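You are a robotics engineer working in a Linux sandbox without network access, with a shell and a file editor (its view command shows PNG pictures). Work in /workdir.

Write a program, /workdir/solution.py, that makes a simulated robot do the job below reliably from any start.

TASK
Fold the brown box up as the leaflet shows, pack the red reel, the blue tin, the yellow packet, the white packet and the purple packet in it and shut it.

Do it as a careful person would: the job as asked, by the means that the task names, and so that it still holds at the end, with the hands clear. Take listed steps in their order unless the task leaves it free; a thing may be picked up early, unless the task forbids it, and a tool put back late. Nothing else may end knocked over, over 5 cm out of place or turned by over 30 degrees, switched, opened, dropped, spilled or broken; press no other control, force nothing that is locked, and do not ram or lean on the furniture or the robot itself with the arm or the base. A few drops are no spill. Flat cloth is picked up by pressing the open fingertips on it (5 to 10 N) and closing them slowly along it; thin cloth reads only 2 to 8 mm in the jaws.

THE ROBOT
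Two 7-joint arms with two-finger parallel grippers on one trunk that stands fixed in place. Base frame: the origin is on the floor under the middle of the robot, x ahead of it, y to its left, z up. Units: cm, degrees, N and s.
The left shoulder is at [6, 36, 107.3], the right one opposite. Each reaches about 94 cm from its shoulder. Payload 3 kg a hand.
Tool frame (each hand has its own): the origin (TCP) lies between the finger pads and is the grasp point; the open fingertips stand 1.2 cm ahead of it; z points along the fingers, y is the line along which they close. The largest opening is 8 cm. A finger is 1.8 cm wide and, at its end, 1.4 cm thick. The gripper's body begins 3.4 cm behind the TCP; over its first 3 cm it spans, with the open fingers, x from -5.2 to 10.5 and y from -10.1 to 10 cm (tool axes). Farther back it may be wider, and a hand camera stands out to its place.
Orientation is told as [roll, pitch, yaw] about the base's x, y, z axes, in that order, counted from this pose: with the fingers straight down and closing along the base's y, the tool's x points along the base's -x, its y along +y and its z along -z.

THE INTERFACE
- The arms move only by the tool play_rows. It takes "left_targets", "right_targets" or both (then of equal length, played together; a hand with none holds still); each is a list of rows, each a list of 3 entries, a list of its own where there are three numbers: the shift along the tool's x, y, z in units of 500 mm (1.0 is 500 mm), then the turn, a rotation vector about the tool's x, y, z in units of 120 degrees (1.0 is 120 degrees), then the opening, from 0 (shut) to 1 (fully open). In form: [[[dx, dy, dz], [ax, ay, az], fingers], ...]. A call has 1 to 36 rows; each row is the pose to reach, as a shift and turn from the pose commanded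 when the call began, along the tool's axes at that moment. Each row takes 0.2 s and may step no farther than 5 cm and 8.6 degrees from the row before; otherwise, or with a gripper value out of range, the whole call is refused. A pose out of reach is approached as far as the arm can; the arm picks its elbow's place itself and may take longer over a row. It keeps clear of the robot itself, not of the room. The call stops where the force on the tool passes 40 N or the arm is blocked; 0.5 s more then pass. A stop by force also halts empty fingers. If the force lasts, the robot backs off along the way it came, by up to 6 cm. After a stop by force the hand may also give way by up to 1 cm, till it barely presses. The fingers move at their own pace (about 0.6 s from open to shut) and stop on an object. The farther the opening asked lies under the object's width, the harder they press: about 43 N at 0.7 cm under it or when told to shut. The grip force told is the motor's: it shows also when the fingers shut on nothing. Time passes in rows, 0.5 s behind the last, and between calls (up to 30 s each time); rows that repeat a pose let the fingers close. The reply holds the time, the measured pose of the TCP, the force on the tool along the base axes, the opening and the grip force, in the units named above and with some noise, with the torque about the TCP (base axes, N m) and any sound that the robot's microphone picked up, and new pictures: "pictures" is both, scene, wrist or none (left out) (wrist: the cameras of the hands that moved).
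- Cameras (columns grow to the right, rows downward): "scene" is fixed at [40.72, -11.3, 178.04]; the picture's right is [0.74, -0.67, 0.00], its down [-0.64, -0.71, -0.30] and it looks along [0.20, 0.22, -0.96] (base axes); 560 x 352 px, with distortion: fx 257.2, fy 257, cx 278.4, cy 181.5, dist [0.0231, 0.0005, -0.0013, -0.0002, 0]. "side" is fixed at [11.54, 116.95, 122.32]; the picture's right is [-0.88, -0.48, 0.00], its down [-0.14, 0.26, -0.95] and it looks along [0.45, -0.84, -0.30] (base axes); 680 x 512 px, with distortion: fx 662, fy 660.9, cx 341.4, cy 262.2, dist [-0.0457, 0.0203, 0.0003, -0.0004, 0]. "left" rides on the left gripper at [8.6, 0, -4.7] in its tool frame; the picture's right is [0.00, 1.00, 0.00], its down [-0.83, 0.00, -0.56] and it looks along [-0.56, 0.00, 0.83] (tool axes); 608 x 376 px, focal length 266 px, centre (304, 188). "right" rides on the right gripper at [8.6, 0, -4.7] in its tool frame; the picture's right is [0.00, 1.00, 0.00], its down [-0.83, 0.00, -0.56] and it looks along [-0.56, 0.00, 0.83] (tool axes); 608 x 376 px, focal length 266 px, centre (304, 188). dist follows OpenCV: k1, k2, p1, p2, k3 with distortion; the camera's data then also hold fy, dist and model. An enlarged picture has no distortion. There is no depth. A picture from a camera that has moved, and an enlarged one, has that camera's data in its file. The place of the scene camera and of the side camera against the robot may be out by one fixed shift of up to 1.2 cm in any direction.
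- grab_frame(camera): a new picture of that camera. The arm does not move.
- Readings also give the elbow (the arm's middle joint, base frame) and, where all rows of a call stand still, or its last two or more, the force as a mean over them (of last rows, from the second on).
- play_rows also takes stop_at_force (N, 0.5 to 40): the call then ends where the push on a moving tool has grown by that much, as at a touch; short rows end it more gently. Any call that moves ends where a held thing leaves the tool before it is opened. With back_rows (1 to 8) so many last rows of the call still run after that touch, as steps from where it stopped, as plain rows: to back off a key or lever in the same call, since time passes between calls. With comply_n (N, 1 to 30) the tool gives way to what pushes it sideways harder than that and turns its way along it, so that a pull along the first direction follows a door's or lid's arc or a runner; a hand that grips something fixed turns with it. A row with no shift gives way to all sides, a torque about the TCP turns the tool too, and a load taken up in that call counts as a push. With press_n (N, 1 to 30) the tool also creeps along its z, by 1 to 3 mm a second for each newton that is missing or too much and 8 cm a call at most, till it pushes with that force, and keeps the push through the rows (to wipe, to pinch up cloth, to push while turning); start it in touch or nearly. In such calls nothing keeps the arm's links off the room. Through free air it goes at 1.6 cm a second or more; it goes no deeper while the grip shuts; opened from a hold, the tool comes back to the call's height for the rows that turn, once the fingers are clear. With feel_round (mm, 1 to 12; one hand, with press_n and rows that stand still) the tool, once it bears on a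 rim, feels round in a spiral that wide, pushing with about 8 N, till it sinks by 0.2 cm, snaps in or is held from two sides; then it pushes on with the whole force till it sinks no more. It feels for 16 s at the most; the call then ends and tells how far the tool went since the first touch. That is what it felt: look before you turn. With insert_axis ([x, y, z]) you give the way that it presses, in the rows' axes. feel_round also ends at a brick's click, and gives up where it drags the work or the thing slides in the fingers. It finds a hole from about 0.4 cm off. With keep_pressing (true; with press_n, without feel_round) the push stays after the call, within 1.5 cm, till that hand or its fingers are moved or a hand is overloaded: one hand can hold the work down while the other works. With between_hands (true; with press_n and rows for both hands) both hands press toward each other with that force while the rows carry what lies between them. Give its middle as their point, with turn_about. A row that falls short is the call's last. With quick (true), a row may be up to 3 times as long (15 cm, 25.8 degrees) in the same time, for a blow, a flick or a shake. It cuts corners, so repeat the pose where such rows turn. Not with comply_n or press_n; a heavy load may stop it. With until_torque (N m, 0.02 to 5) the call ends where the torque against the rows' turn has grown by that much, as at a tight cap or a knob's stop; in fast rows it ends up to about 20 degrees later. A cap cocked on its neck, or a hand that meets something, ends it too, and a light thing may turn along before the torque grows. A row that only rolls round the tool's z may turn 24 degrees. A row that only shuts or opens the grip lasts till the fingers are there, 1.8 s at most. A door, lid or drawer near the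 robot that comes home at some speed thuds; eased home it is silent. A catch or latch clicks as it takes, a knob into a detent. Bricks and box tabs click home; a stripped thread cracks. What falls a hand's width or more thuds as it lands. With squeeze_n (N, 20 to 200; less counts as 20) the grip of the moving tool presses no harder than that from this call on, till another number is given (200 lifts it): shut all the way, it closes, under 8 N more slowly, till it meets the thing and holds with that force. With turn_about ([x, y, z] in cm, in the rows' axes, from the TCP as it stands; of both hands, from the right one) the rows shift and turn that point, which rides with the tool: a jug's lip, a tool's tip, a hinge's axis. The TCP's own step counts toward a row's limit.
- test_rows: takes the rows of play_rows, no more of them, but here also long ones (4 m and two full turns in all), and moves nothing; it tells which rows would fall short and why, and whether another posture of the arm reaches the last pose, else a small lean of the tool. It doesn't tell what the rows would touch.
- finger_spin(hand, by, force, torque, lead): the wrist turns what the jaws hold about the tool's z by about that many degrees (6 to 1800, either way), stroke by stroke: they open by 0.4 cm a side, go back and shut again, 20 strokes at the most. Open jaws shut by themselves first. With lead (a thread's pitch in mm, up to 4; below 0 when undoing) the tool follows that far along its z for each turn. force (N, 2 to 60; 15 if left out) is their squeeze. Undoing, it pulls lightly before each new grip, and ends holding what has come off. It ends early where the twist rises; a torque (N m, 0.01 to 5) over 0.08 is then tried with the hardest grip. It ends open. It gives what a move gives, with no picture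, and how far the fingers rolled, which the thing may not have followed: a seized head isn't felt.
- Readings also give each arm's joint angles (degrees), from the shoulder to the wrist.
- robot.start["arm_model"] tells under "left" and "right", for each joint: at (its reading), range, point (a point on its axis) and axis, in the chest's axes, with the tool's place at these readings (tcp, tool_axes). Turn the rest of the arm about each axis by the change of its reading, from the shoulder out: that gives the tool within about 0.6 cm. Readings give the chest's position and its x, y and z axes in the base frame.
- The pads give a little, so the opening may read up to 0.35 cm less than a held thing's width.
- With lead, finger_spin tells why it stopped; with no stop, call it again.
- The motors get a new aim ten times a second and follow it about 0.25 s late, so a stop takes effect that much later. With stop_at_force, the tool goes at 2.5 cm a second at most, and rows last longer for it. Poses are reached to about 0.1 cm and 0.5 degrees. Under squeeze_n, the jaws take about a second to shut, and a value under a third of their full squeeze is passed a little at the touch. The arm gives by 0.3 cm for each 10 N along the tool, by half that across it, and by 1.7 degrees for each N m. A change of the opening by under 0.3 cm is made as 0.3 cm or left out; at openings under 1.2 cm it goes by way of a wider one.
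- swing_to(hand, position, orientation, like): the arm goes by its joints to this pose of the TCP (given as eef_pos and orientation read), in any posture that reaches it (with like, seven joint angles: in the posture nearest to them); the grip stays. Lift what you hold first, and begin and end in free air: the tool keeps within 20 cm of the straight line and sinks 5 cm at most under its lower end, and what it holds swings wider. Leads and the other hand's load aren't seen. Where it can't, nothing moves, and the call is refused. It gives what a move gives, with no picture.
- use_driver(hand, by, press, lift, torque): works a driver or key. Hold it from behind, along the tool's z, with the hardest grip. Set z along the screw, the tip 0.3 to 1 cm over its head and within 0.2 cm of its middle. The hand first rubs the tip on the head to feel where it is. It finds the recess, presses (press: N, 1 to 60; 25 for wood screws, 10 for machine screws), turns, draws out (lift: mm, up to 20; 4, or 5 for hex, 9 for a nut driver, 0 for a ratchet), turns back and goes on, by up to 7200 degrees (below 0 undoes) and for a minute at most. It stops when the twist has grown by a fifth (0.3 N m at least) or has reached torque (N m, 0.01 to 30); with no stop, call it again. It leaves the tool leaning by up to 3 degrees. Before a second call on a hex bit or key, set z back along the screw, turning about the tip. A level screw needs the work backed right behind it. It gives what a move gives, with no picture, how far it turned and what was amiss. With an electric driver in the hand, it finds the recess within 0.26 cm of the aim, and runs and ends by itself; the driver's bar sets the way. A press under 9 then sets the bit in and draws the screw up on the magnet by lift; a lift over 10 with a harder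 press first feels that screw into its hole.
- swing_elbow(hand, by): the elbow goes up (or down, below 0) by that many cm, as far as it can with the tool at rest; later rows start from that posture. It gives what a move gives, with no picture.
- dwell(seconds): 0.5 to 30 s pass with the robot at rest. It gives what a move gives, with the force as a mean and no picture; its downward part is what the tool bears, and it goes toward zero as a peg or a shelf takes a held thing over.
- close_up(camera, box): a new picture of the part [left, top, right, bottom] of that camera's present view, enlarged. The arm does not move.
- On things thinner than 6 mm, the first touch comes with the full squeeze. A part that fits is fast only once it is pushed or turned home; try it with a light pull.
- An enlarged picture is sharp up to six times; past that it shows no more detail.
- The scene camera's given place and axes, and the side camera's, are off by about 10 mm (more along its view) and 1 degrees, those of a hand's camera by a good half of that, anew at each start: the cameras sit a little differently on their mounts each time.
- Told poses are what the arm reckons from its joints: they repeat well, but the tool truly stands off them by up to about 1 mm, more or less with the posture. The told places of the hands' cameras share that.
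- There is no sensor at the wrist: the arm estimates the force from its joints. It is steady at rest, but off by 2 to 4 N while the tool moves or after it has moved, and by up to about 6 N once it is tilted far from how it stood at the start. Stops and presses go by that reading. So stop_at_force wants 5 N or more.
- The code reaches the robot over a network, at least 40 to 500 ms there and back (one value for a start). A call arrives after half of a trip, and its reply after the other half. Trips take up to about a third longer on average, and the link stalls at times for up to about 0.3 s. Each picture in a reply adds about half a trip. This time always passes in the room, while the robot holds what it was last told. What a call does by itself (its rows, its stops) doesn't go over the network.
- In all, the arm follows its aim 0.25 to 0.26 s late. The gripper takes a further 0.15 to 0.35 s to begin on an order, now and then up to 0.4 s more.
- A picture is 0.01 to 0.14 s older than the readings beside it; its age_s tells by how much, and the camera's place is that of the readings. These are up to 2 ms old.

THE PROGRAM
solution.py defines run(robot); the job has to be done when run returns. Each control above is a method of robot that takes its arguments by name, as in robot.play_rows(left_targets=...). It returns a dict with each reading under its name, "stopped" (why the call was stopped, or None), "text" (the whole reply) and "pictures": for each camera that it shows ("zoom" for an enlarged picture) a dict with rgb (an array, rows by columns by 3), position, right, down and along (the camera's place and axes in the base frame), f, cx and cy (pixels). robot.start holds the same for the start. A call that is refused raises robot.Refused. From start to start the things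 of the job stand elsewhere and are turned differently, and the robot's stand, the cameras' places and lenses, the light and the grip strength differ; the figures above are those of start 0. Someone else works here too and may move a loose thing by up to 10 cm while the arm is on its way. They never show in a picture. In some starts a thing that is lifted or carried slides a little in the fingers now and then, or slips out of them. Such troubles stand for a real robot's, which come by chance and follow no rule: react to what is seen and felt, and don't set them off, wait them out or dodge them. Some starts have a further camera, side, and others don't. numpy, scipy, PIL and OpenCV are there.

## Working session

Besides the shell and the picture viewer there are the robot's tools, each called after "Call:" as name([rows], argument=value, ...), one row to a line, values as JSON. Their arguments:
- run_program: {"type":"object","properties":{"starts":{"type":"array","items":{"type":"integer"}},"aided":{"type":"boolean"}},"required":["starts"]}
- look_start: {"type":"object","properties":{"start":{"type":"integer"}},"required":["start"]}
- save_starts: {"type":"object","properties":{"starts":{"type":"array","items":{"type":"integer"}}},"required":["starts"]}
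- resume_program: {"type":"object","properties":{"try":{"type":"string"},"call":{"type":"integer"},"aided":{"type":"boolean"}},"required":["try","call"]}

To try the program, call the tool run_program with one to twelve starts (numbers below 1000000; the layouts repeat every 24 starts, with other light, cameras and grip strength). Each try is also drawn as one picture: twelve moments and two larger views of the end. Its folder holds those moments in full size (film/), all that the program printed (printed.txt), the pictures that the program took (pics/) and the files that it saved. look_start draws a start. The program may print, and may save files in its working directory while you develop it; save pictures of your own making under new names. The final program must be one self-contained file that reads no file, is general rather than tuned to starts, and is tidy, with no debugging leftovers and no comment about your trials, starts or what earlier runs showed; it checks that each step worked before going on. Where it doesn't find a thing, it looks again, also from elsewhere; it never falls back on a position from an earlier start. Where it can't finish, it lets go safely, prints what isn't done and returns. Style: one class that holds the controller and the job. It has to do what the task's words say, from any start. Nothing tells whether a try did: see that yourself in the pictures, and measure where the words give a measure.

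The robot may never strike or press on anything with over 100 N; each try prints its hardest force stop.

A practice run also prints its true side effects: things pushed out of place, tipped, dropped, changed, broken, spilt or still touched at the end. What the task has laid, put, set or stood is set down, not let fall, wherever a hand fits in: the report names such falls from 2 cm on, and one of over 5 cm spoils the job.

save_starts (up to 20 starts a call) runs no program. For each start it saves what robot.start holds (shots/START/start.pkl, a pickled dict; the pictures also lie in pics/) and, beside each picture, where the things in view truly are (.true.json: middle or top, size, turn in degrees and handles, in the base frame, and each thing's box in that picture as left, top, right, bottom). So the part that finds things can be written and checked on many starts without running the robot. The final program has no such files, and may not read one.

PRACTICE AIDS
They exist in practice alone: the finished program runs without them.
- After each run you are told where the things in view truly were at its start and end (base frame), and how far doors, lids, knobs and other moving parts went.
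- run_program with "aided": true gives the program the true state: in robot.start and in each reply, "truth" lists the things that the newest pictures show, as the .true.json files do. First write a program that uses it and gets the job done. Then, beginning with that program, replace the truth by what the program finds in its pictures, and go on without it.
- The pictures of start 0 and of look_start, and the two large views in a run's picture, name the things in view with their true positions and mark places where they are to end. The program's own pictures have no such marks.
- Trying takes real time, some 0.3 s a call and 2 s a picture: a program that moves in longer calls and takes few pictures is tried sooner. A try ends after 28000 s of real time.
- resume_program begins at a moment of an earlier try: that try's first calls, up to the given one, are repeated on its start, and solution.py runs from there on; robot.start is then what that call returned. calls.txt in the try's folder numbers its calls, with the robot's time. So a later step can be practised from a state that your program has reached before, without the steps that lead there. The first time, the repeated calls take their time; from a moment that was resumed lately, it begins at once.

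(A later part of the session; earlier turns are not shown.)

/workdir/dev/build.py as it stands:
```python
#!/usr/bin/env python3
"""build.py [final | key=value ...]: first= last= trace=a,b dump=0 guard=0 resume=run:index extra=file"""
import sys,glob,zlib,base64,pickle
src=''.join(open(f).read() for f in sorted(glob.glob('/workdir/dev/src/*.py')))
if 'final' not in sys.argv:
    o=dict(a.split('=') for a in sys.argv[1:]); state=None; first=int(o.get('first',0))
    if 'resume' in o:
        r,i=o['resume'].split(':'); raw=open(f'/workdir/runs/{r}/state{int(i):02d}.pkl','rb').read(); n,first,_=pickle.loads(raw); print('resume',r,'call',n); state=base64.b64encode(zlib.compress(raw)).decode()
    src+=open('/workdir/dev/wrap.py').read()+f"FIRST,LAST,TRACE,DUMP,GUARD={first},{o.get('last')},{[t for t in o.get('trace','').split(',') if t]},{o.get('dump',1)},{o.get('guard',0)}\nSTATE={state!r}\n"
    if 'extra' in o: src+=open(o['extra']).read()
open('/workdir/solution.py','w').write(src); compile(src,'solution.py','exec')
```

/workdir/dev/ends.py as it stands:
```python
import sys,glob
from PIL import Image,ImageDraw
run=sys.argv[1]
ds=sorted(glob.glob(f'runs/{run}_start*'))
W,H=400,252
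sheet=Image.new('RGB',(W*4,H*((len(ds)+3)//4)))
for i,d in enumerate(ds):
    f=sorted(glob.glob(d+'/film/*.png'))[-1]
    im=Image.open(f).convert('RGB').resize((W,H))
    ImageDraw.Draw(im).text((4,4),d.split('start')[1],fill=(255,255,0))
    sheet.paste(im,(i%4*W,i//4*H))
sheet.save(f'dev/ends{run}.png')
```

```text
truly, at the start (base frame, cm): brown box middle [65.5, -5.1, 74.1], turned 163.0 degrees; red reel middle [54.5, 26.0, 74.9], turned -163.0 degrees; brown box inside top [65.5, -5.3, 74.3], turned 163.0 degrees; blue tin middle [71.3, 38.0, 74.9], turned 32.0 degrees; yellow packet middle [85.9, 16.3, 74.9], turned 38.0 degrees; white packet middle [70.6, -45.6, 74.8], turned -75.0 degrees; purple packet middle [56.9, -49.0, 74.9], turned 76.0 degrees; brown box right lid wing middle [47.7, -23.1, 74.1], turned to 0.0 degrees (shut 90.0, open 0.0); brown box right back ear middle [50.0, -12.1, 74.1], turned to 0.0 degrees (shut 90.0, open 0.0); brown box lid middle [59.0, -26.3, 74.1], turned to 0.0 degrees (shut 90.0, open 0.0); brown box back wall middle [62.2, -15.9, 74.1], turned to -0.0 degrees (shut 90.0, open 0.0); brown box right front ear middle [56.6, 9.4, 74.1], turned to -0.0 degrees (shut 90.0, open 0.0); brown box lid flap middle [55.9, -36.2, 74.1], turned to 0.0 degrees (shut 90.0, open 0.0); brown box wall top middle [69.8, 8.6, 74.1], turned to -0.0 degrees (shut 90.0, open 0.0); brown box inner wall middle [70.6, 11.4, 74.1], turned to -0.0 degrees (shut 90.0, open 0.0); brown box right side middle [53.3, -1.3, 74.1], turned to 0.0 degrees (shut 90.0, open 0.0)
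truly, at the end (base frame, cm): brown box middle [57.5, 3.0, 74.1], turned -179.0 degrees; red reel middle [61.8, -1.4, 75.2], turned 158.0 degrees; brown box inside top [57.5, 2.9, 74.3], turned -179.0 degrees; blue tin middle [53.0, -2.1, 75.2], turned -11.0 degrees; yellow packet middle [51.5, 6.2, 75.2], turned -88.0 degrees; white packet middle [56.0, 5.1, 75.1], turned 92.0 degrees; purple packet middle [62.6, 6.4, 75.2], turned 92.0 degrees; brown box wall top middle [57.3, 11.4, 79.5], turned to 81.8 degrees (shut 90.0, open 0.0); brown box lid flap middle [57.3, 10.6, 77.3], turned to 87.6 degrees (shut 90.0, open 0.0); brown box front wall middle [57.3, 11.7, 76.8], turned to 89.5 degrees (shut 90.0, open 0.0); brown box inner wall middle [57.3, 11.0, 76.9], turned to 97.3 degrees (shut 90.0, open 0.0); brown box left front ear middle [64.5, 11.6, 76.8], turned to 89.6 degrees (shut 90.0, open 0.0); brown box right front ear middle [50.1, 11.2, 76.7], turned to 89.6 degrees (shut 90.0, open 0.0); brown box lid middle [57.5, 2.3, 79.5], turned to 92.1 degrees (shut 90.0, open 0.0); brown box left lid wing middle [67.0, 2.9, 77.4], turned to 95.3 degrees (shut 90.0, open 0.0); brown box left side middle [67.6, 3.3, 76.8], turned to 90.2 degrees (shut 90.0, open 0.0)
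truly, parts that move: brown box right lid wing turns from 90 (shut) to 0 (open) degrees: 0 at the start, 0 to 161.9 on the way, 95.2 at the end; brown box right back ear turns from 90 (shut) to 0 (open) degrees: 0 at the start, -26 to 162.1 on the way, 89.5 at the end; brown box lid turns from 90 (shut) to 0 (open) degrees: 0 at the start, -2.4 to 92.2 on the way, 92.1 at the end; brown box back wall turns from 90 (shut) to 0 (open) degrees: -0 at the start, -0 to 90.5 on the way, 87.7 at the end; brown box right front ear turns from 90 (shut) to 0 (open) degrees: -0 at the start, -26 to 143.4 on the way, 89.6 at the end; brown box lid flap turns from 90 (shut) to 0 (open) degrees: 0 at the start, 0 to 135.2 on the way, 87.6 at the end; brown box wall top turns from 90 (shut) to 0 (open) degrees: -0 at the start, -0 to 88.5 on the way, 81.8 at the end; brown box inner wall turns from 90 (shut) to 0 (open) degrees: -0 at the start, -0 to 124.3 on the way, 97.3 at the end
The box is folded, packed and shut.

start 219: the program ran to its end; ended at 1360 s after 491 calls; force stops 0; side effects: none; picture: runs/086_start219/film.png
truly, at the start (base frame, cm): brown box middle [62.9, 11.7, 74.1], turned 154.0 degrees; red reel middle [63.2, 49.9, 74.9], turned -84.0 degrees; brown box inside top [62.9, 11.6, 74.3], turned 154.0 degrees; blue tin middle [52.8, 36.6, 74.9], turned -113.0 degrees; yellow packet middle [83.8, 41.9, 74.9], turned -116.0 degrees; white packet middle [67.5, -44.5, 74.8], turned 16.0 degrees; purple packet middle [67.7, -23.5, 74.9], turned -171.0 degrees; brown box left lid wing middle [63.8, -13.6, 74.1], turned to 0.0 degrees (shut 90.0, open 0.0); brown box lid flap middle [48.9, -17.6, 74.1], turned to 0.0 degrees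 (shut 90.0, open 0.0); brown box lid middle [53.4, -8.2, 74.1], turned to -0.0 degrees (shut 90.0, open 0.0); brown box left back ear middle [69.6, -4.0, 74.1], turned to 0.0 degrees (shut 90.0, open 0.0); brown box back wall middle [58.0, 1.5, 74.1], turned to -0.0 degrees (shut 90.0, open 0.0); brown box right front ear middle [56.3, 27.4, 74.1], turned to -0.0 degrees (shut 90.0, open 0.0); brown box right lid wing middle [42.6, -3.5, 74.1], turned to 0.0 degrees (shut 90.0, open 0.0); brown box inner wall middle [70.4, 27.3, 74.1], turned to -0.0 degrees (shut 90.0, open 0.0); brown box right side middle [51.4, 17.2, 74.1], turned to 0.0 degrees (shut 90.0, open 0.0)
truly, at the end (base frame, cm): brown box middle [57.6, 2.6, 74.1], turned 180.0 degrees; red reel middle [62.1, -1.8, 75.2], turned -125.0 degrees; brown box inside top [57.6, 2.4, 74.3], turned 180.0 degrees; blue tin middle [53.3, -2.0, 75.2], turned -156.0 degrees; yellow packet middle [52.1, 5.5, 75.2], turned -90.0 degrees; white packet middle [56.5, 4.4, 75.1], turned 90.0 degrees; purple packet middle [63.0, 5.6, 75.2], turned -89.0 degrees; brown box wall top middle [57.6, 10.9, 79.5], turned to 88.1 degrees (shut 90.0, open 0.0); brown box lid flap middle [57.6, 10.1, 77.4], turned to 87.9 degrees (shut 90.0, open 0.0); brown box front wall middle [57.6, 11.2, 76.8], turned to 89.5 degrees (shut 90.0, open 0.0); brown box inner wall middle [57.6, 10.5, 76.9], turned to 91.2 degrees (shut 90.0, open 0.0); brown box left front ear middle [64.9, 10.9, 76.8], turned to 89.6 degrees (shut 90.0, open 0.0); brown box right front ear middle [50.5, 10.9, 76.8], turned to 89.6 degrees (shut 90.0, open 0.0); brown box lid middle [57.6, 1.8, 79.5], turned to 91.8 degrees (shut 90.0, open 0.0); brown box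 left lid wing middle [67.2, 2.2, 77.5], turned to 95.2 degrees (shut 90.0, open 0.0); brown box left side middle [67.8, 2.5, 76.8], turned to 89.9 degrees (shut 90.0, open 0.0)
truly, parts that move: brown box left lid wing turns from 90 (shut) to 0 (open) degrees: 0 at the start, 0 to 161 on the way, 95.2 at the end; brown box lid flap turns from 90 (shut) to 0 (open) degrees: 0 at the start, 0 to 134.2 on the way, 87.9 at the end; brown box lid turns from 90 (shut) to 0 (open) degrees: -0 at the start, -1.7 to 91.8 on the way, 91.8 at the end; brown box left back ear turns from 90 (shut) to 0 (open) degrees: 0 at the start, -25.7 to 164.8 on the way, 93.9 at the end; brown box back wall turns from 90 (shut) to 0 (open) degrees: -0 at the start, -0 to 90.6 on the way, 87.8 at the end; brown box right front ear turns from 90 (shut) to 0 (open) degrees: -0 at the start, -25 to 145.7 on the way, 89.6 at the end; brown box right lid wing turns from 90 (shut) to 0 (open) degrees: 0 at the start, 0 to 161.7 on the way, 95.5 at the end; brown box inner wall turns from 90 (shut) to 0 (open) degrees: -0 at the start, -0 to 109.2 on the way, 91.2 at the end
The box is folded, packed and shut.

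start 220: the program ran to its end; ended at 1255 s after 507 calls; force stops 1, the hardest at 40 N; side effects: none; picture: runs/086_start220/film.png
truly, at the start (base frame, cm): brown box middle [64.2, 3.2, 74.1], turned 161.0 degrees; red reel middle [55.6, 26.5, 74.9], turned 90.0 degrees; brown box inside top [64.2, 3.1, 74.3], turned 161.0 degrees; blue tin middle [66.7, 38.0, 74.9], turned -33.0 degrees; yellow packet middle [91.8, 35.5, 74.9], turned -98.0 degrees; white packet middle [78.7, -37.1, 74.8], turned -37.0 degrees; purple packet middle [69.5, -40.8, 74.9], turned 125.0 degrees; brown box right lid wing middle [45.8, -14.1, 74.1], turned to 0.0 degrees (shut 90.0, open 0.0); brown box lid middle [57.0, -17.7, 74.1], turned to 0.0 degrees (shut 90.0, open 0.0); brown box lid flap middle [53.6, -27.5, 74.1], turned to 0.0 degrees (shut 90.0, open 0.0); brown box right back ear middle [48.5, -3.2, 74.1], turned to 0.0 degrees (shut 90.0, open 0.0); brown box back wall middle [60.5, -7.5, 74.1], turned to -0.0 degrees (shut 90.0, open 0.0); brown box left lid wing middle [68.0, -21.9, 74.1], turned to 0.0 degrees (shut 90.0, open 0.0); brown box right front ear middle [55.8, 18.1, 74.1], turned to -0.0 degrees (shut 90.0, open 0.0); brown box left back ear middle [72.6, -11.6, 74.1], turned to 0.0 degrees (shut 90.0, open 0.0); brown box right side middle [52.1, 7.4, 74.1], turned to 0.0 degrees (shut 90.0, open 0.0)
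truly, at the end (base frame, cm): brown box middle [57.5, 2.6, 74.1], turned -180.0 degrees; red reel middle [61.8, -2.0, 75.2], turned 6.0 degrees; brown box inside top [57.5, 2.4, 74.3], turned -180.0 degrees; blue tin middle [53.0, -2.1, 75.2], turned -76.0 degrees; yellow packet middle [51.7, 5.6, 75.2], turned -89.0 degrees; white packet middle [56.1, 4.4, 75.1], turned 91.0 degrees; purple packet middle [62.7, 5.6, 75.2], turned 91.0 degrees; brown box wall top middle [57.5, 11.0, 79.5], turned to 87.7 degrees (shut 90.0, open 0.0); brown box lid flap middle [57.5, 10.1, 77.3], turned to 87.7 degrees (shut 90.0, open 0.0); brown box front wall middle [57.5, 11.3, 76.8], turned to 89.5 degrees (shut 90.0, open 0.0); brown box inner wall middle [57.5, 10.6, 76.9], turned to 91.5 degrees (shut 90.0, open 0.0); brown box left front ear middle [64.7, 11.0, 76.8], turned to 89.6 degrees (shut 90.0, open 0.0); brown box right front ear middle [50.3, 10.9, 76.8], turned to 89.6 degrees (shut 90.0, open 0.0); brown box lid middle [57.5, 1.9, 79.5], turned to 92.0 degrees (shut 90.0, open 0.0); brown box left lid wing middle [67.0, 2.3, 77.5], turned to 95.3 degrees (shut 90.0, open 0.0); brown box left side middle [67.7, 2.6, 76.8], turned to 90.3 degrees (shut 90.0, open 0.0)
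truly, parts that move: brown box right lid wing turns from 90 (shut) to 0 (open) degrees: 0 at the start, 0 to 161.1 on the way, 94.8 at the end; brown box lid turns from 90 (shut) to 0 (open) degrees: 0 at the start, -1.9 to 92 on the way, 92 at the end; brown box lid flap turns from 90 (shut) to 0 (open) degrees: 0 at the start, 0 to 134 on the way, 87.7 at the end; brown box right back ear turns from 90 (shut) to 0 (open) degrees: 0 at the start, -23.9 to 161.7 on the way, 90.3 at the end; brown box back wall turns from 90 (shut) to 0 (open) degrees: -0 at the start, -0 to 90.6 on the way, 87.6 at the end; brown box left lid wing turns from 90 (shut) to 0 (open) degrees: 0 at the start, 0 to 161.7 on the way, 95.3 at the end; brown box right front ear turns from 90 (shut) to 0 (open) degrees: -0 at the start, -23.9 to 143.3 on the way, 89.6 at the end; brown box left back ear turns from 90 (shut) to 0 (open) degrees: 0 at the start, -27.3 to 161.2 on the way, 94.5 at the end
The box is folded, packed and shut.

start 221: the program ran to its end; ended at 1319 s after 538 calls; force stops 1, the hardest at 40 N; side effects: none; picture: runs/086_start221/film.png
truly, at the start (base frame, cm): brown box middle [62.3, -7.5, 74.1], turned -164.0 degrees; red reel middle [76.2, 18.7, 74.9], turned -156.0 degrees; brown box inside top [62.4, -7.7, 74.3], turned -164.0 degrees; blue tin middle [85.2, 23.4, 74.9], turned -127.0 degrees; yellow packet middle [54.5, 33.5, 74.9], turned 17.0 degrees; white packet middle [73.6, -56.6, 74.8], turned -136.0 degrees; purple packet middle [61.3, -57.2, 74.9], turned -104.0 degrees; brown box right back ear middle [53.1, -21.8, 74.1], turned to 0.0 degrees (shut 90.0, open 0.0); brown box right lid wing middle [57.1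, -32.3, 74.1], turned to 0.0 degrees (shut 90.0, open 0.0); brown box back wall middle [65.4, -18.4, 74.1], turned to -0.0 degrees (shut 90.0, open 0.0); brown box right side middle [50.0, -11.0, 74.1], turned to 0.0 degrees (shut 90.0, open 0.0); brown box lid middle [68.3, -28.8, 74.1], turned to 0.0 degrees (shut 90.0, open 0.0); brown box inner wall middle [57.6, 9.1, 74.1], turned to -0.0 degrees (shut 90.0, open 0.0); brown box wall top middle [58.4, 6.3, 74.1], turned to -0.0 degrees (shut 90.0, open 0.0); brown box front wall middle [59.2, 3.4, 74.1], turned to -0.0 degrees (shut 90.0, open 0.0); brown box left front ear middle [71.6, 6.8, 74.1], turned to -0.0 degrees (shut 90.0, open 0.0)
truly, at the end (base frame, cm): brown box middle [57.5, 2.7, 74.1], turned 179.0 degrees; red reel middle [61.5, -2.0, 75.2], turned 178.0 degrees; brown box inside top [57.5, 2.5, 74.3], turned 179.0 degrees; blue tin middle [53.0, -2.0, 75.2], turned -171.0 degrees; yellow packet middle [51.9, 5.8, 75.2], turned -91.0 degrees; white packet middle [56.4, 4.5, 75.1], turned -91.0 degrees; purple packet middle [63.0, 5.6, 75.2], turned -91.0 degrees; brown box wall top middle [57.6, 11.1, 79.5], turned to 87.3 degrees (shut 90.0, open 0.0); brown box lid flap middle [57.6, 10.2, 77.4], turned to 87.8 degrees (shut 90.0, open 0.0); brown box front wall middle [57.6, 11.4, 76.8], turned to 89.5 degrees (shut 90.0, open 0.0); brown box inner wall middle [57.6, 10.7, 76.9], turned to 91.9 degrees (shut 90.0, open 0.0); brown box left front ear middle [64.9, 11.0, 76.8], turned to 89.6 degrees (shut 90.0, open 0.0); brown box right front ear middle [50.4, 11.1, 76.8], turned to 89.6 degrees (shut 90.0, open 0.0); brown box lid middle [57.5, 2.0, 79.5], turned to 91.9 degrees (shut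 90.0, open 0.0); brown box left lid wing middle [67.0, 2.2, 77.5], turned to 95.2 degrees (shut 90.0, open 0.0); brown box left side middle [67.7, 2.6, 76.8], turned to 89.9 degrees (shut 90.0, open 0.0)
truly, parts that move: brown box right back ear turns from 90 (shut) to 0 (open) degrees: 0 at the start, -27.8 to 163 on the way, 89.5 at the end; brown box right lid wing turns from 90 (shut) to 0 (open) degrees: 0 at the start, 0 to 161.1 on the way, 94.7 at the end; brown box back wall turns from 90 (shut) to 0 (open) degrees: -0 at the start, -0.1 to 90.6 on the way, 87.7 at the end; brown box right side turns from 90 (shut) to 0 (open) degrees: 0 at the start, 0 to 146.2 on the way, 90.2 at the end; brown box lid turns from 90 (shut) to 0 (open) degrees: 0 at the start, -1.7 to 91.9 on the way, 91.9 at the end; brown box inner wall turns from 90 (shut) to 0 (open) degrees: -0 at the start, -0 to 109.4 on the way, 91.9 at the end; brown box wall top turns from 90 (shut) to 0 (open) degrees: -0 at the start, -0 to 98.2 on the way, 87.3 at the end; brown box front wall turns from 90 (shut) to 0 (open) degrees: -0 at the start, -0.6 to 90.5 on the way, 89.5 at the end
The box is folded, packed and shut.

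start 222: the program ran to its end; ended at 1196 s after 484 calls; force stops 0; side effects: none; picture: runs/086_start222/film.png
truly, at the start (base frame, cm): brown box middle [68.2, 1.3, 74.1], turned -164.0 degrees; red reel middle [60.1, 30.5, 74.9], turned -17.0 degrees; brown box inside top [68.2, 1.2, 74.3], turned -164.0 degrees; blue tin middle [69.2, 33.6, 74.9], turned -117.0 degrees; yellow packet middle [85.4, 23.1, 74.9], turned -50.0 degrees; white packet middle [81.8, -36.7, 74.8], turned 180.0 degrees; purple packet middle [74.4, -44.0, 74.9], turned -171.0 degrees; brown box right back ear middle [58.9, -13.0, 74.1], turned to 0.0 degrees (shut 90.0, open 0.0); brown box right lid wing middle [62.9, -23.5, 74.1], turned to 0.0 degrees (shut 90.0, open 0.0); brown box inner wall middle [63.5, 17.9, 74.1], turned to -0.0 degrees (shut 90.0, open 0.0); brown box wall top middle [64.3, 15.1, 74.1], turned to -0.0 degrees (shut 90.0, open 0.0); brown box right front ear middle [52.8, 8.7, 74.1], turned to -0.0 degrees (shut 90.0, open 0.0); brown box right side middle [55.8, -2.1, 74.1], turned to 0.0 degrees (shut 90.0, open 0.0); brown box back wall middle [71.2, -9.6, 74.1], turned to -0.0 degrees (shut 90.0, open 0.0); brown box lid middle [74.2, -20.0, 74.1], turned to 0.0 degrees (shut 90.0, open 0.0); brown box front wall middle [65.1, 12.2, 74.1], turned to -0.0 degrees (shut 90.0, open 0.0)
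truly, at the end (base frame, cm): brown box middle [57.5, 2.9, 74.1], turned 180.0 degrees; red reel middle [61.7, -1.7, 75.2], turned -58.0 degrees; brown box inside top [57.5, 2.7, 74.3], turned 180.0 degrees; blue tin middle [52.9, -1.8, 75.2], turned -161.0 degrees; yellow packet middle [51.8, 5.7, 75.2], turned -91.0 degrees; white packet middle [56.2, 4.8, 75.1], turned -91.0 degrees; purple packet middle [62.8, 6.0, 75.2], turned -89.0 degrees; brown box wall top middle [57.5, 11.3, 79.5], turned to 88.0 degrees (shut 90.0, open 0.0); brown box lid flap middle [57.5, 10.4, 77.3], turned to 87.7 degrees (shut 90.0, open 0.0); brown box front wall middle [57.5, 11.6, 76.8], turned to 89.5 degrees (shut 90.0, open 0.0); brown box inner wall middle [57.5, 10.9, 76.9], turned to 91.3 degrees (shut 90.0, open 0.0); brown box left front ear middle [64.7, 11.2, 76.8], turned to 89.6 degrees (shut 90.0, open 0.0); brown box right front ear middle [50.3, 11.3, 76.7], turned to 89.6 degrees (shut 90.0, open 0.0); brown box lid middle [57.5, 2.2, 79.5], turned to 92.0 degrees (shut 90.0, open 0.0); brown box left lid wing middle [66.9, 2.5, 77.5], turned to 96.5 degrees (shut 90.0, open 0.0); brown box left side middle [67.6, 2.9, 76.8], turned to 90.5 degrees (shut 90.0, open 0.0)
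truly, parts that move: brown box right back ear turns from 90 (shut) to 0 (open) degrees: 0 at the start, -24.8 to 161.6 on the way, 90.2 at the end; brown box right lid wing turns from 90 (shut) to 0 (open) degrees: 0 at the start, 0 to 161.8 on the way, 95 at the end; brown box inner wall turns from 90 (shut) to 0 (open) degrees: -0 at the start, -0 to 109.5 on the way, 91.3 at the end; brown box wall top turns from 90 (shut) to 0 (open) degrees: -0 at the start, -0 to 97.7 on the way, 88 at the end; brown box right front ear turns from 90 (shut) to 0 (open) degrees: -0 at the start, -24.9 to 145 on the way, 89.6 at the end; brown box right side turns from 90 (shut) to 0 (open) degrees: 0 at the start, 0 to 145.2 on the way, 91.3 at the end; brown box back wall turns from 90 (shut) to 0 (open) degrees: -0 at the start, -0 to 90.6 on the way, 87.9 at the end; brown box lid turns from 90 (shut) to 0 (open) degrees: 0 at the start, -1.8 to 92 on the way, 92 at the end
The box is folded, packed and shut.

start 223: the program ran to its end; ended at 1446 s after 602 calls; force stops 1, the hardest at 40 N; side effects: none; picture: runs/086_start223/film.png
truly, at the start (base frame, cm): brown box middle [68.6, -15.7, 74.1], turned 7.0 degrees; red reel middle [52.6, 21.6, 74.9], turned 175.0 degrees; brown box inside top [68.6, -15.5, 74.3], turned 7.0 degrees; blue tin middle [67.1, 29.2, 74.9], turned 21.0 degrees; yellow packet middle [54.1, 30.0, 74.9], turned -96.0 degrees; white packet middle [69.0, -42.6, 74.8], turned 116.0 degrees; purple packet middle [76.4, -52.7, 74.9], turned 46.0 degrees; brown box left front ear middle [57.3, -28.4, 74.1], turned to -0.0 degrees (shut 90.0, open 0.0); brown box left side middle [55.9, -17.2, 74.1], turned to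 0.0 degrees (shut 90.0, open 0.0); brown box front wall middle [70.0, -26.9, 74.1], turned to -0.0 degrees (shut 90.0, open 0.0); brown box left lid wing middle [54.2, 5.2, 74.1], turned to 0.0 degrees (shut 90.0, open 0.0); brown box wall top middle [70.4, -29.9, 74.1], turned to -0.0 degrees (shut 90.0, open 0.0); brown box left back ear middle [54.5, -6.1, 74.1], turned to 0.0 degrees (shut 90.0, open 0.0); brown box inner wall middle [70.7, -32.8, 74.1], turned to -0.0 degrees (shut 90.0, open 0.0); brown box lid flap middle [64.6, 16.6, 74.1], turned to 0.0 degrees (shut 90.0, open 0.0); brown box lid middle [65.9, 6.3, 74.1], turned to 0.0 degrees (shut 90.0, open 0.0)
truly, at the end (base frame, cm): brown box middle [57.6, 2.0, 74.1], turned 178.0 degrees; red reel middle [61.6, -2.6, 75.2], turned 133.0 degrees; brown box inside top [57.6, 1.9, 74.3], turned 178.0 degrees; blue tin middle [52.7, -2.6, 75.2], turned -121.0 degrees; yellow packet middle [51.9, 5.4, 75.2], turned -91.0 degrees; white packet middle [56.2, 4.0, 75.1], turned -91.0 degrees; purple packet middle [63.0, 5.1, 75.2], turned -89.0 degrees; brown box wall top middle [57.9, 10.4, 79.5], turned to 87.4 degrees (shut 90.0, open 0.0); brown box lid flap middle [57.9, 9.6, 77.4], turned to 87.8 degrees (shut 90.0, open 0.0); brown box front wall middle [57.9, 10.7, 76.8], turned to 89.5 degrees (shut 90.0, open 0.0); brown box inner wall middle [57.9, 10.0, 76.9], turned to 91.9 degrees (shut 90.0, open 0.0); brown box left front ear middle [65.1, 10.2, 76.8], turned to 89.6 degrees (shut 90.0, open 0.0); brown box right front ear middle [50.7, 10.6, 76.8], turned to 89.6 degrees (shut 90.0, open 0.0); brown box lid middle [57.6, 1.3, 79.5], turned to 91.8 degrees (shut 90.0, open 0.0); brown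 box left lid wing middle [67.1, 1.4, 77.5], turned to 95.6 degrees (shut 90.0, open 0.0); brown box left side middle [67.7, 1.7, 76.8], turned to 90.7 degrees (shut 90.0, open 0.0)
truly, parts that move: brown box left front ear turns from 90 (shut) to 0 (open) degrees: -0 at the start, -27.1 to 147.4 on the way, 89.6 at the end; brown box left side turns from 90 (shut) to 0 (open) degrees: 0 at the start, 0 to 146 on the way, 90.7 at the end; brown box front wall turns from 90 (shut) to 0 (open) degrees: -0 at the start, -0.7 to 90.8 on the way, 89.5 at the end; brown box left lid wing turns from 90 (shut) to 0 (open) degrees: 0 at the start, 0 to 162.3 on the way, 95.6 at the end; brown box wall top turns from 90 (shut) to 0 (open) degrees: -0 at the start, -0 to 98.5 on the way, 87.4 at the end; brown box left back ear turns from 90 (shut) to 0 (open) degrees: 0 at the start, -27 to 162.1 on the way, 94.2 at the end; brown box inner wall turns from 90 (shut) to 0 (open) degrees: -0 at the start, -0 to 109.7 on the way, 91.9 at the end; brown box lid flap turns from 90 (shut) to 0 (open) degrees: 0 at the start, 0 to 133.7 on the way, 87.8 at the end
The box is folded, packed and shut.
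```

```bash
cd /workdir && python3 dev/ends.py 086 && sed -n '/def roll_front/,/def raise_back/p' dev/src/50_fold.py; grep -n "def " dev/src/50_fold.py; ls runs/086_start218/pics | wc -l; tail -3 runs/086_start218/calls.txt; ls runs/086_start218/pics | tail -8
```

```text
    def roll_front(self, _):
        """Raises the front wall and rolls the inner wall over the ears.

        The other hand holds a side wall upright, whose end stops the front wall.
        """
        hinge, side = vec(3.2, -8.65, THICK / 2), np.sign(aim(X)[:, 1] @ Y)

        def behind(wall, bend, lean=25, opening=5.5, radius=4.5, gap=0):
            along, under = raised(-Y, wall + bend), raised(-Y, wall + bend - 90)
            closing = raised(Y, lean)
            point = (hinge + 5.31 * raised(-Y, wall) + radius * along + (THICK / 2 + gap) * under
                     + 0.67 * raised(-Y, wall + min(bend / 2, 48))
                     - FINGER * (closing if closing @ under < 0 else along))
            if opening is None:
                opening = point[1] + 8.8
            return self.pose(point, aim(X, lean, -Y), opening, (0, side * opening / 2, 1.2))

        def clamp(height, opening, x=-10.15):
            return self.pose((x, 6.3, height), aim(Y), opening)

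        def catch(y):
            return self.pose((3.2, y, 4), aim(X, 25, -Y), 8, (0, -side * 4, 1.2))

        if self.clicked:
            return
        ramp = partial(self.ramp, vec(self.overhang(-20) + 3.5, *hinge[1:]), -Y, 0)
        hooked, started = "inner" in self.angles, self.angles.get("front", 0) > 20
        self.travel(left=self.above(catch(-13.5)) if hooked else self.above(ramp(13, 0, 1.3), 5),
                    right=clamp(7, 4, -10.8))
        self.go("right", clamp(1.3, 4, -10.8), step=1.2)
        self.go("right", clamp(1.3, 0), step=0.2, hold=6, squeeze_n=200)
        self.go("right", clamp(0.6, 0), step=0.2)
        if hooked:
            self.go("left", catch(-13.5), catch(-8.9), step=0.7)
        else:
            if not started:
                self.go("left", ramp(13, 0, 1.3), ramp(10, 0, 1.3),
                        *(ramp(10, a) for a in sweep(0, 75)), step=1, hold=3)
                self.go("left", *(ramp(10, a) for a in sweep(75, 40)), ramp(14, 25), step=1.5)
            self.travel(left=behind(20, 0, opening=0, radius=8, gap=0.6))
            self.go("left", *(behind(a, 0, opening=0, gap=np.interp(a, (20, 60), (0.6, 0)))
                              for a in (20, 25, 35, 45, 55, 65, 75)), behind(85, 0), step=1)
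            self.go("left", *(behind(90, bend) for bend in range(0, 81, 10)), step=0.7)
        self.go("left", behind(90, 90), step=0.5, hold=3)
        self.go("left", behind(89, 100, 18), behind(88, 110, 9), behind(88, 120, 0),
                step=0.5, hold=1)
        self.angles.update(front=50, rim=37, inner=66)
        self.go("left", *(behind(90, bend, 0, None) for bend in (130, 140)), step=0.5, hold=1)
        self.go("left", *(behind(90, bend, 0, None) for bend in (148, 155)), step=0.5, hold=1)
        self.latch_front()
        self.grip("right", 3)
        self.lift("left", "right", step=1.2)

    def latch_front(self):
        """Squares the rim with the palm, then pinches and presses till the tabs click home."""
        def astride(y, height, opening, hold=3, step=0.15, **options):
            with suppress(RuntimeError):
                self.go("left", self.pose((3.2, y, height), aim(X), opening), step=step, hold=hold,
                        **options)

        astride(-7.8, 1.6, 2.1)
        astride(-7.7, 1.7, 2.8, hold=5)
        astride(-7.7, 0.2, 2.8, step=0.1)
        astride(-7.5, -0.1, 2.8)
        self.wait(3)
        astride(-7.5, 1.6, 2.8)
        for _ in range(7):
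            astride(-8.33, 1.4, 0, 8, squeeze_n=20)
            astride(-8.33, 0.3, 0)
            with suppress(RuntimeError):
                self.grip("left", 3)
            astride(-8.3, 1.28, 3, step=1)
            astride(-8.25, -0.1, 3)
            astride(-8.3, 1.6, 3)
            if self.clicked:
                return
        raise RuntimeError("the tabs don't click into their slots")

    def raise_back(self, _):
4:    def pin(self, point, axes, opening, depth):
8:    def ramp(self, hinge, out, opening, radius, angle, gap=None, roll=0):
23:    def bend_far(self, name):
46:    def crease(self, name, hinge, width, top, opening, pin):
72:    def fold_side(self, name):
77:    def fold_wing(self, name):
82:    def fold_flap(self, name):
86:    def fold_ear(self, name):
95:        def behind(angle, opening=None, height=3.5, gap=0):
104:        def pinched(angle):
121:    def roll_front(self, _):
128:        def behind(wall, bend, lean=25, opening=5.5, radius=4.5, gap=0):
138:        def clamp(height, opening, x=-10.15):
141:        def catch(y):
174:    def latch_front(self):
176:        def astride(y, height, opening, hold=3, step=0.15, **options):
199:    def raise_back(self, _):
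203:        def behind(angle, radius, lean=62, depth=0):
222:    def shut(self, _):
227:        def on_lid(wall, lid, radius, gap=0):
234:        def in_front(y, height, at=TOE):
237:        def beneath(y, height=5.5, lean=42):
232
492 1233.9 s grab_frame
493 1234.0 s grab_frame
494 1234.2 s grab_frame
531_right.json
531_right.png
538_scene.json
538_scene.png
539_left.json
539_left.png
540_right.json
540_right.png
```

View /workdir/runs/086_start218/film.png

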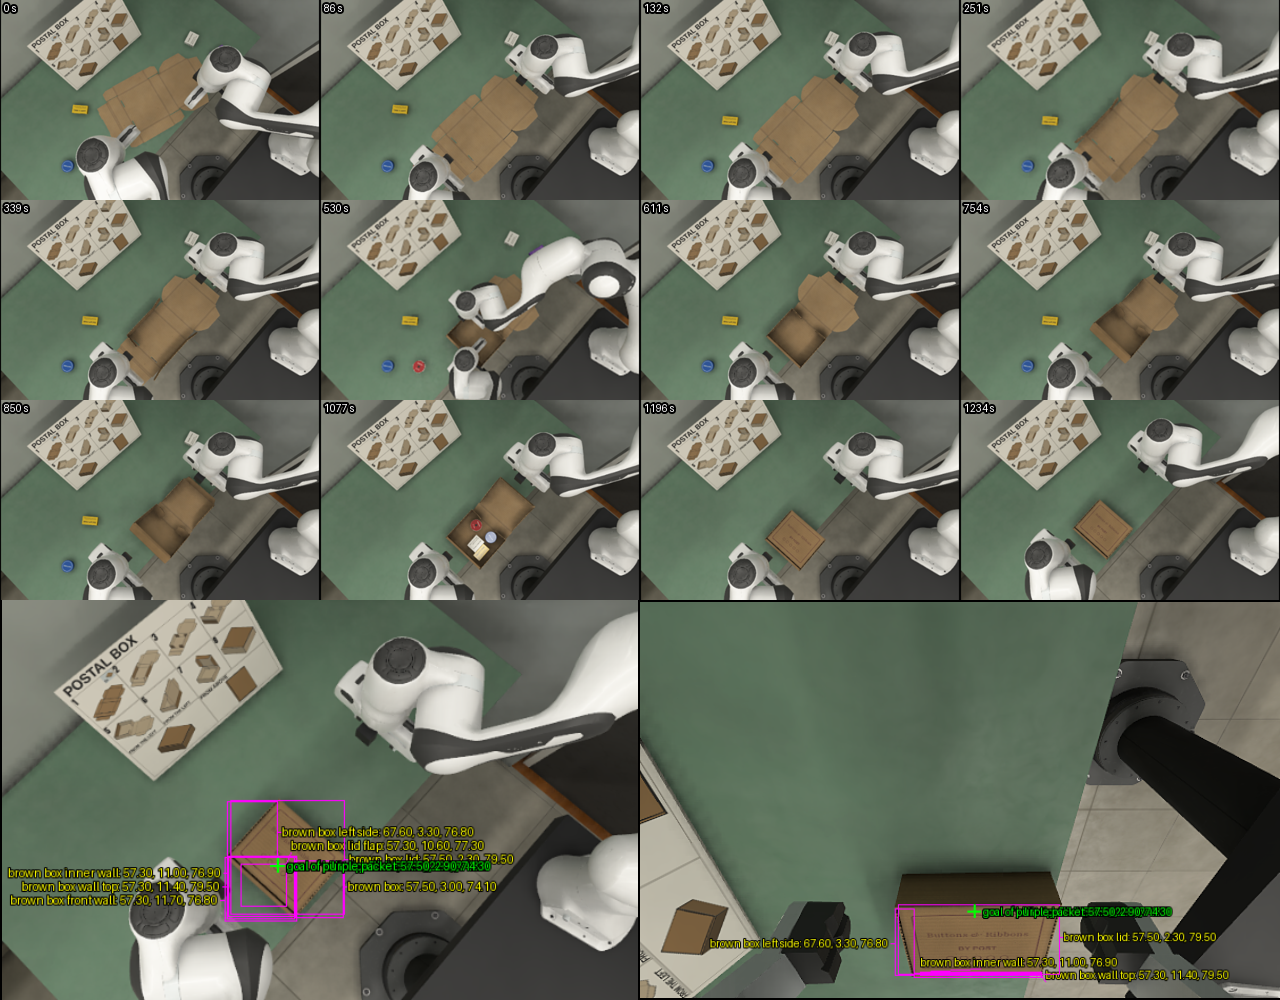

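View /workdir/dev/ends086.png

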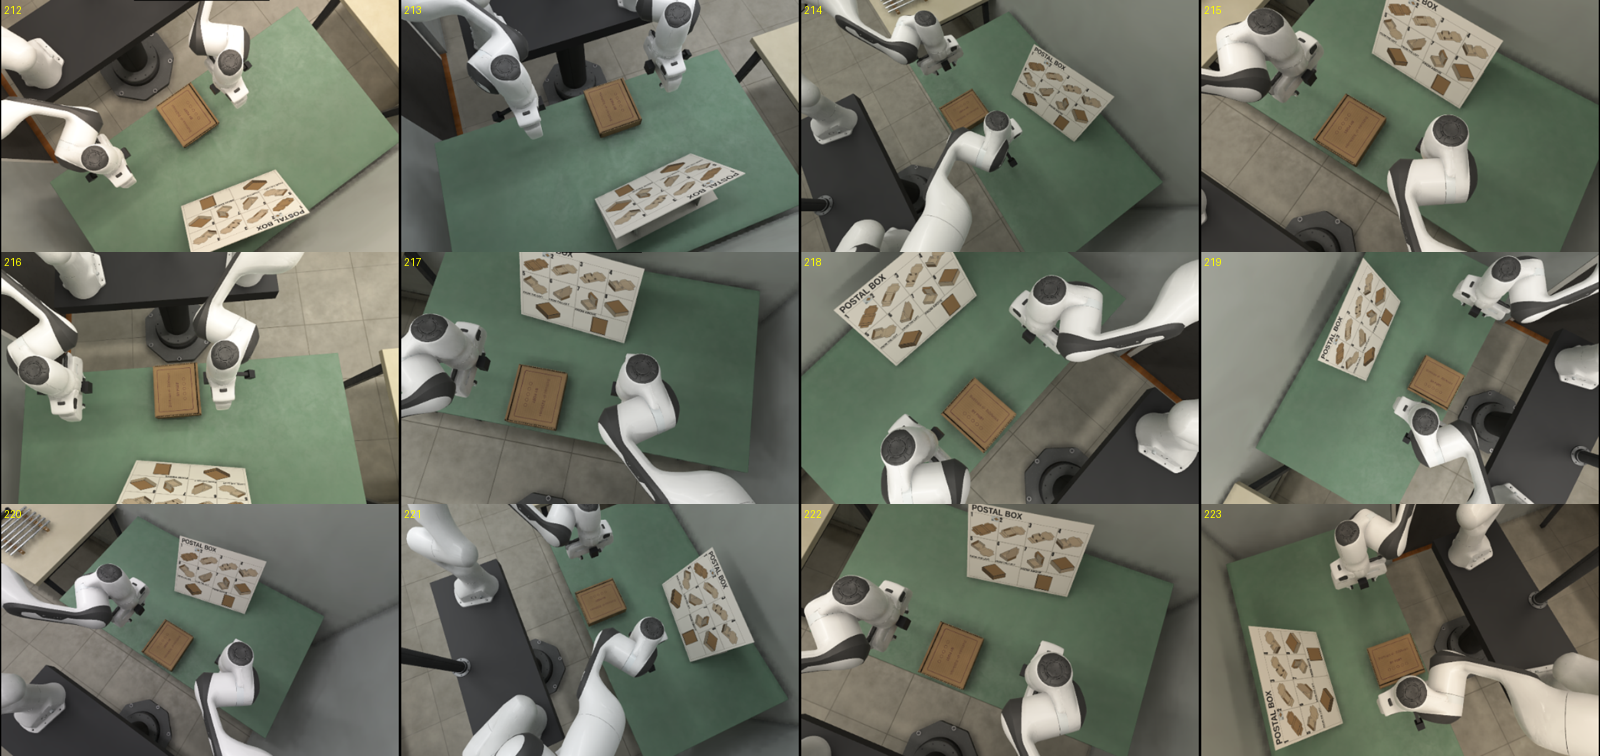

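```bash
cd /workdir
python3 dev/build.py && cat dev/wrap.py && cat dev/tr.sh
```

```text
# ======== dev wrapper (not part of the final program) ========
import re, os, math, pickle, base64, traceback, json, builtins
np.set_printoptions(suppress=True, linewidth=200, precision=2)
def log(*a):
    with open('log.txt', 'a') as f: f.write(' '.join(str(x) for x in a) + '\n')
def hand_boxes(w):
    B=[(-2.2,2.2,-10.1,10.1,-6,-3.4),(-3.1,3.1,-10.1,10.1,-10,-6),(-5.2,-3,-1.3,1.3,-8.5,-4.5),(7.3,10.6,-1.4,1.4,-8.5,-5.2),(3,7.3,-.6,.6,-10.3,-7.3),(-4.2,4.2,-8.8,4.2,-15,-10),(-1,1,4,10,-12.5,-10),(-4.5,4.5,-4.5,4.5,-25,-15)]
    for k in(1,-1): B+=[(-.9,.9,*sorted((k*w/2,k*(w/2+1.18))),-.8,1.2),(-1.05,1.05,*sorted((k*w/2,k*(w/2+2.6))),-3.4,-.8)]
    return np.array(B).reshape(-1,3,2)
_G=np.array([(a,b,c) for a in(0,.5,1) for b in np.linspace(0,1,7) for c in(0,.5,1)])
def cloud(w):
    B=hand_boxes(w); return (B[:,None,:,0]+_G[None]*(B[:,None,:,1]-B[:,None,:,0])).reshape(-1,3)
def gap(a,b):
    if np.linalg.norm(a[0]-b[0])>45: return 9
    out=[]
    for (p,R,w),(q,S,v) in((a,b),(b,a)):
        P=(cloud(w)@R.T+p-q)@S; B=hand_boxes(v); D=np.maximum(B[None,:,:,0]-P[:,None],P[:,None]-B[None,:,:,1])
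        out.append((np.linalg.norm(np.maximum(D,0),axis=2)+np.minimum(D.max(2),0)).min())
    return min(out)
KEEP=('arms','mounts','tints','table','edge','ground','leaflet','box','angles','items')
def where():
    return '/'.join(f'{f.name}' for f in traceback.extract_stack() if hasattr(BoxPacker,f.name) and f.name not in('work','attempt','move','go','call','plan_rows','fold'))
ab=lambda n:''.join(w[0] if w in('left','right') else w[:2].title() for w in n[10:].split())
class Dev(BoxPacker):
    lastbox=None; count=[]; fresh=(); seen2={}; n=0; trace=(); digits=0
    def __init__(s,robot):
        if STATE and 'arm_model' not in robot.start: robot.start['arm_model']=None
        super().__init__(robot); s.T={}; s.seen={}; s.dumps=0; s.upd(robot.start)
    def upd(s,r):
        for t in r.get('truth') or []:
            o=s.T.get(t['name']); s.T[t['name']]=t; w=where()
            if o and (t['name']=='brown box' or t['name'] in ITEMS and not s.inbox(o)) and math.dist(o['centre'][:2],t['centre'][:2])>1.5 and not any(k in w for k in('slide','put','drag','push_on')): log(f"   #{s.n} MOVED {t['name']} {o['centre']} -> {t['centre']} in {w}")
        if r.get('truth'): s.fresh={t['name'] for t in r['truth']}
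    def inbox(s,t): b=s.T.get('brown box'); return b and math.dist(b['centre'][:2],t['centre'][:2])<11
    def call(s,control,**a):
        r=super().call(control,**a); s.n+=1; s.upd(r)
        extra=[l for l in r['text'].split('\n') if l.strip() and not l.startswith(('t:','left_','right_','chest','left joints','right joints','stops so far','picture','Picture'))]
        note=re.sub(r'; the commanded pose.*|\(the readings.*?\)|the force on the tool |, approached as far as the arm can','',' | '.join(extra))[:170] if control!='grab_frame' else ''
        if note: log(f'   #{s.n} ! {where()}:',note)
        if control!='grab_frame':
            F=max(np.linalg.norm(r[h+'_contact_force']) for h in HANDS)
            if F>34: log(f'   #{s.n} force {F:.0f} in {where()}')
            if s.box is not None and s.table:
                line=f"#{s.n} t{r['t']:.0f} {where().split('/',1)[-1]}:{([0]+[f.lineno for f in traceback.extract_stack() if hasattr(BoxPacker,f.name) and f.name not in('move','go','call','grip','wait','lift','astride')])[-1]}"
                for h in HANDS:
                    if h+'_targets' in a or a.get('hand')==h or control=='dwell':
                        p,R=s.measured(h); q=s.reading[h+'_joint angles']
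                        line+=f" {h[0].upper()}({','.join(f'{v:.1f}' for v in s.to_box(p+R@TIP))}) F{','.join(f'{v:.0f}' for v in np.array(r[h+'_contact_force'])@s.box_axes())} w{r[h+'_width']:.1f} e{s.elbow_angle(h,q):.0f}"+(f' q{np.round(q).astype(int).tolist()}' if 'reach' in note else '')
                ch={k:t['now'] for k,t in s.T.items() if 'now' in t and k in s.fresh and abs(t['now']-s.seen2.get(k,0))>1.4}; s.seen2.update(ch); b=s.T.get('brown box')
                if b and (b['centre'],b['yaw'],b['tilt'])!=s.lastbox: s.lastbox=(b['centre'],b['yaw'],b['tilt']); line+=' B'+','.join(map(str,[*b['centre'],round(b['yaw']),b['tilt']]))
                with open('trace.txt','a') as f: f.write(line+' '+' '.join(f'{ab(k)}={v:.0f}' for k,v in sorted(ch.items()))+(' ! '+note[:70] if note else '')+'\n')
            if 'passed its limit' in note or 'blocked' in note:
                for c in ('scene','left','right'): s.call('grab_frame',camera=c)
        return r
    def plan_rows(s,paths,step):
        rows=super().plan_rows(paths,step)
        if GUARD:
            g=min((gap(*[{**s.goal,**row}[h] for h in HANDS]),i) for i,row in enumerate(rows))
            if g[0]<1: log(f'   #{s.n+1} hands {g[0]:.1f} apart, row {g[1]}/{len(rows)} in {where()}')
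            if s.edge:
                low=min([c[c[:,0]>s.edge-.3][:,2].min(initial=200) for row in rows for p,R,w in row.values() if p[2]<s.table+9 for c in[cloud(w)[:8*len(_G)]@R.T+p]],default=200)-s.table
                if low<.2: log(f'   #{s.n+1} body {low:.1f} over table in {where()}')
        return rows
    def tr(s,tag='',grab=False):
        if grab: s.call('grab_frame',camera='scene')
        ch={k:t['now'] for k,t in s.T.items() if 'now' in t and abs(t['now']-s.seen.get(k,0))>(.15 if s.digits else .9)}; s.seen.update(ch)
        b=s.T.get('brown box',{})
        log(f"  #{s.n} t{s.reading['t']:.0f} {tag}",*([b.get('centre'),b.get('yaw'),b.get('tilt')] if b else []),' '.join(f'{ab(k)}={v:.{s.digits}f}' for k,v in sorted(ch.items())))
    def snap(s,*c):
        P=super().snap(*c); s.raw=[({k:p[k] for k in('rgb','position','right','down','along','f','fy','cx','cy','dist','camera') if k in p}) for p in P]
        if DUMP:
            s.dumps+=1
            pickle.dump(dict(pics=s.raw,reading={k:v for k,v in s.reading.items() if k not in('pictures','truth')},T=s.T,where=where(),step=s.step,state={k:getattr(s,k) for k in KEEP if k not in('ground','leaflet')}),open(f'snap{s.dumps:03d}.pkl','wb'))
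        return P
    def posture(s,h,pose):
        q=super().posture(h,pose); j=np.array(s.reading[h+'_joint angles']); D=np.array([s.linkage(h,t)[0] for t in np.linspace(j,q,9)])-np.linspace(s.measured(h)[0],pose[0],9)
        with open('swings.txt','a') as f: f.write(f"{np.linalg.norm(D,axis=1).max():.1f} sink {-D[:,2].min():.1f} #{s.n+1} {h[0]} {'/'.join(where().split('/')[-6:-2])} {j.round()[:4]} {q.round()[:4]}\n")
        return q
    def fit_box(s,*a,**k):
        c=super().fit_box(*a,**k); s.count=s.count+[(c,s.angles.get('floor',0))]; return c
    def look(s,*a,**k):
        s.count=[]; P=super().look(*a,**k); s.tr(f'look {s.box} n{max(s.count)} other{max([c for c in s.count if bool(c[1])!=bool(max(s.count)[1])],default=0)}'); return P
    def search_item(s,n):
        log('   search',n); super().search_item(n); log('   found',s.items[n],s.T.get(n,{}).get('centre'))
    def withdraw(s):
        import sys; log(f'  #{s.n} WITHDRAW',sys.exc_info()[1],[f.name for f in traceback.extract_tb(sys.exc_info()[2])][-6:]); s.tr(''); return super().withdraw()
    def refine_item(s,n,*a,**k):
        ok=super().refine_item(n,*a,**k); t=s.T.get(n); log(f'   #{s.n} {where().split("/")[-2]} {n}',ok,s.items[n],*([t['centre'],t['yaw'],t['tilt']] if t else []),*([f'score {s.score:.2f}',s.spot(n)] if 'inside' in where() else [])); return ok
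    def match(s,*a,**k):
        r=super().match(*a,**k); s.score=r[0]; return r
    def survey(s):
        super().survey(); s.tr(f'survey {s.box} table {s.table:.2f} edge {s.edge:.2f} n{s.count}'); log('  ',*[f'{n[0]}{p.round(0)}' for n,p in s.items.items()])
    def measure(s,name,P,m):
        a=super().measure(name,P,m); t=s.T.get('brown box '+{'front':'front wall','back':'back wall','flap':'lid flap'}.get(name,name.replace('far','left').replace('near','right').replace('wing','lid wing')))
        log(f"   measure {name} {a}",*([t['now']] if t and t['name'] in s.fresh else [])); return a
    def steps(s):
        def wrapped(i,name,step):
            def f():
                s.step=name
                if not os.path.exists(f'state{i:02d}.pkl'): pickle.dump((s.n,i,{k:getattr(s,k) for k in KEEP}),open(f'state{i:02d}.pkl','wb'))
                log(f"== {i} {name} (call {s.n}, t {s.reading['t']:.0f})"); open('trace.txt','a').write(f'== {i} {name}\n'); step()
            return name,f
        return [wrapped(i,*x) for i,x in enumerate(super().steps())][FIRST:LAST]
def run(robot):
    d=Dev(robot); d.trace=TRACE
    if STATE:
        import zlib; d.n,_,st=pickle.loads(zlib.decompress(base64.b64decode(STATE))); vars(d).update(st)
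    try: MAIN(d)
    except Exception: log(traceback.format_exc()); raise
    log(f"END call {d.n} t {d.reading['t']:.0f}")
MAIN=lambda d:d.work()
#!/bin/bash
# tr.sh run_start step [nth try] [max lines] [grep -v pattern]
awk -v s="$2" -v k="${3:-1}" '/^==/{on=($2==s && ++n==k)} on' /workdir/runs/$1/trace.txt | grep -v "${5:-look}" | sed -E 's/^(#[0-9]+) t[0-9]+ [a-z_\/]*\/([a-z_]+:)/\1 \2/; s/stopped in row/stop/; s/changed by as much as was asked/touch/; s/-0([, ])/0\1/g' | cut -c1-${W:-190} | head -${4:-30}
```

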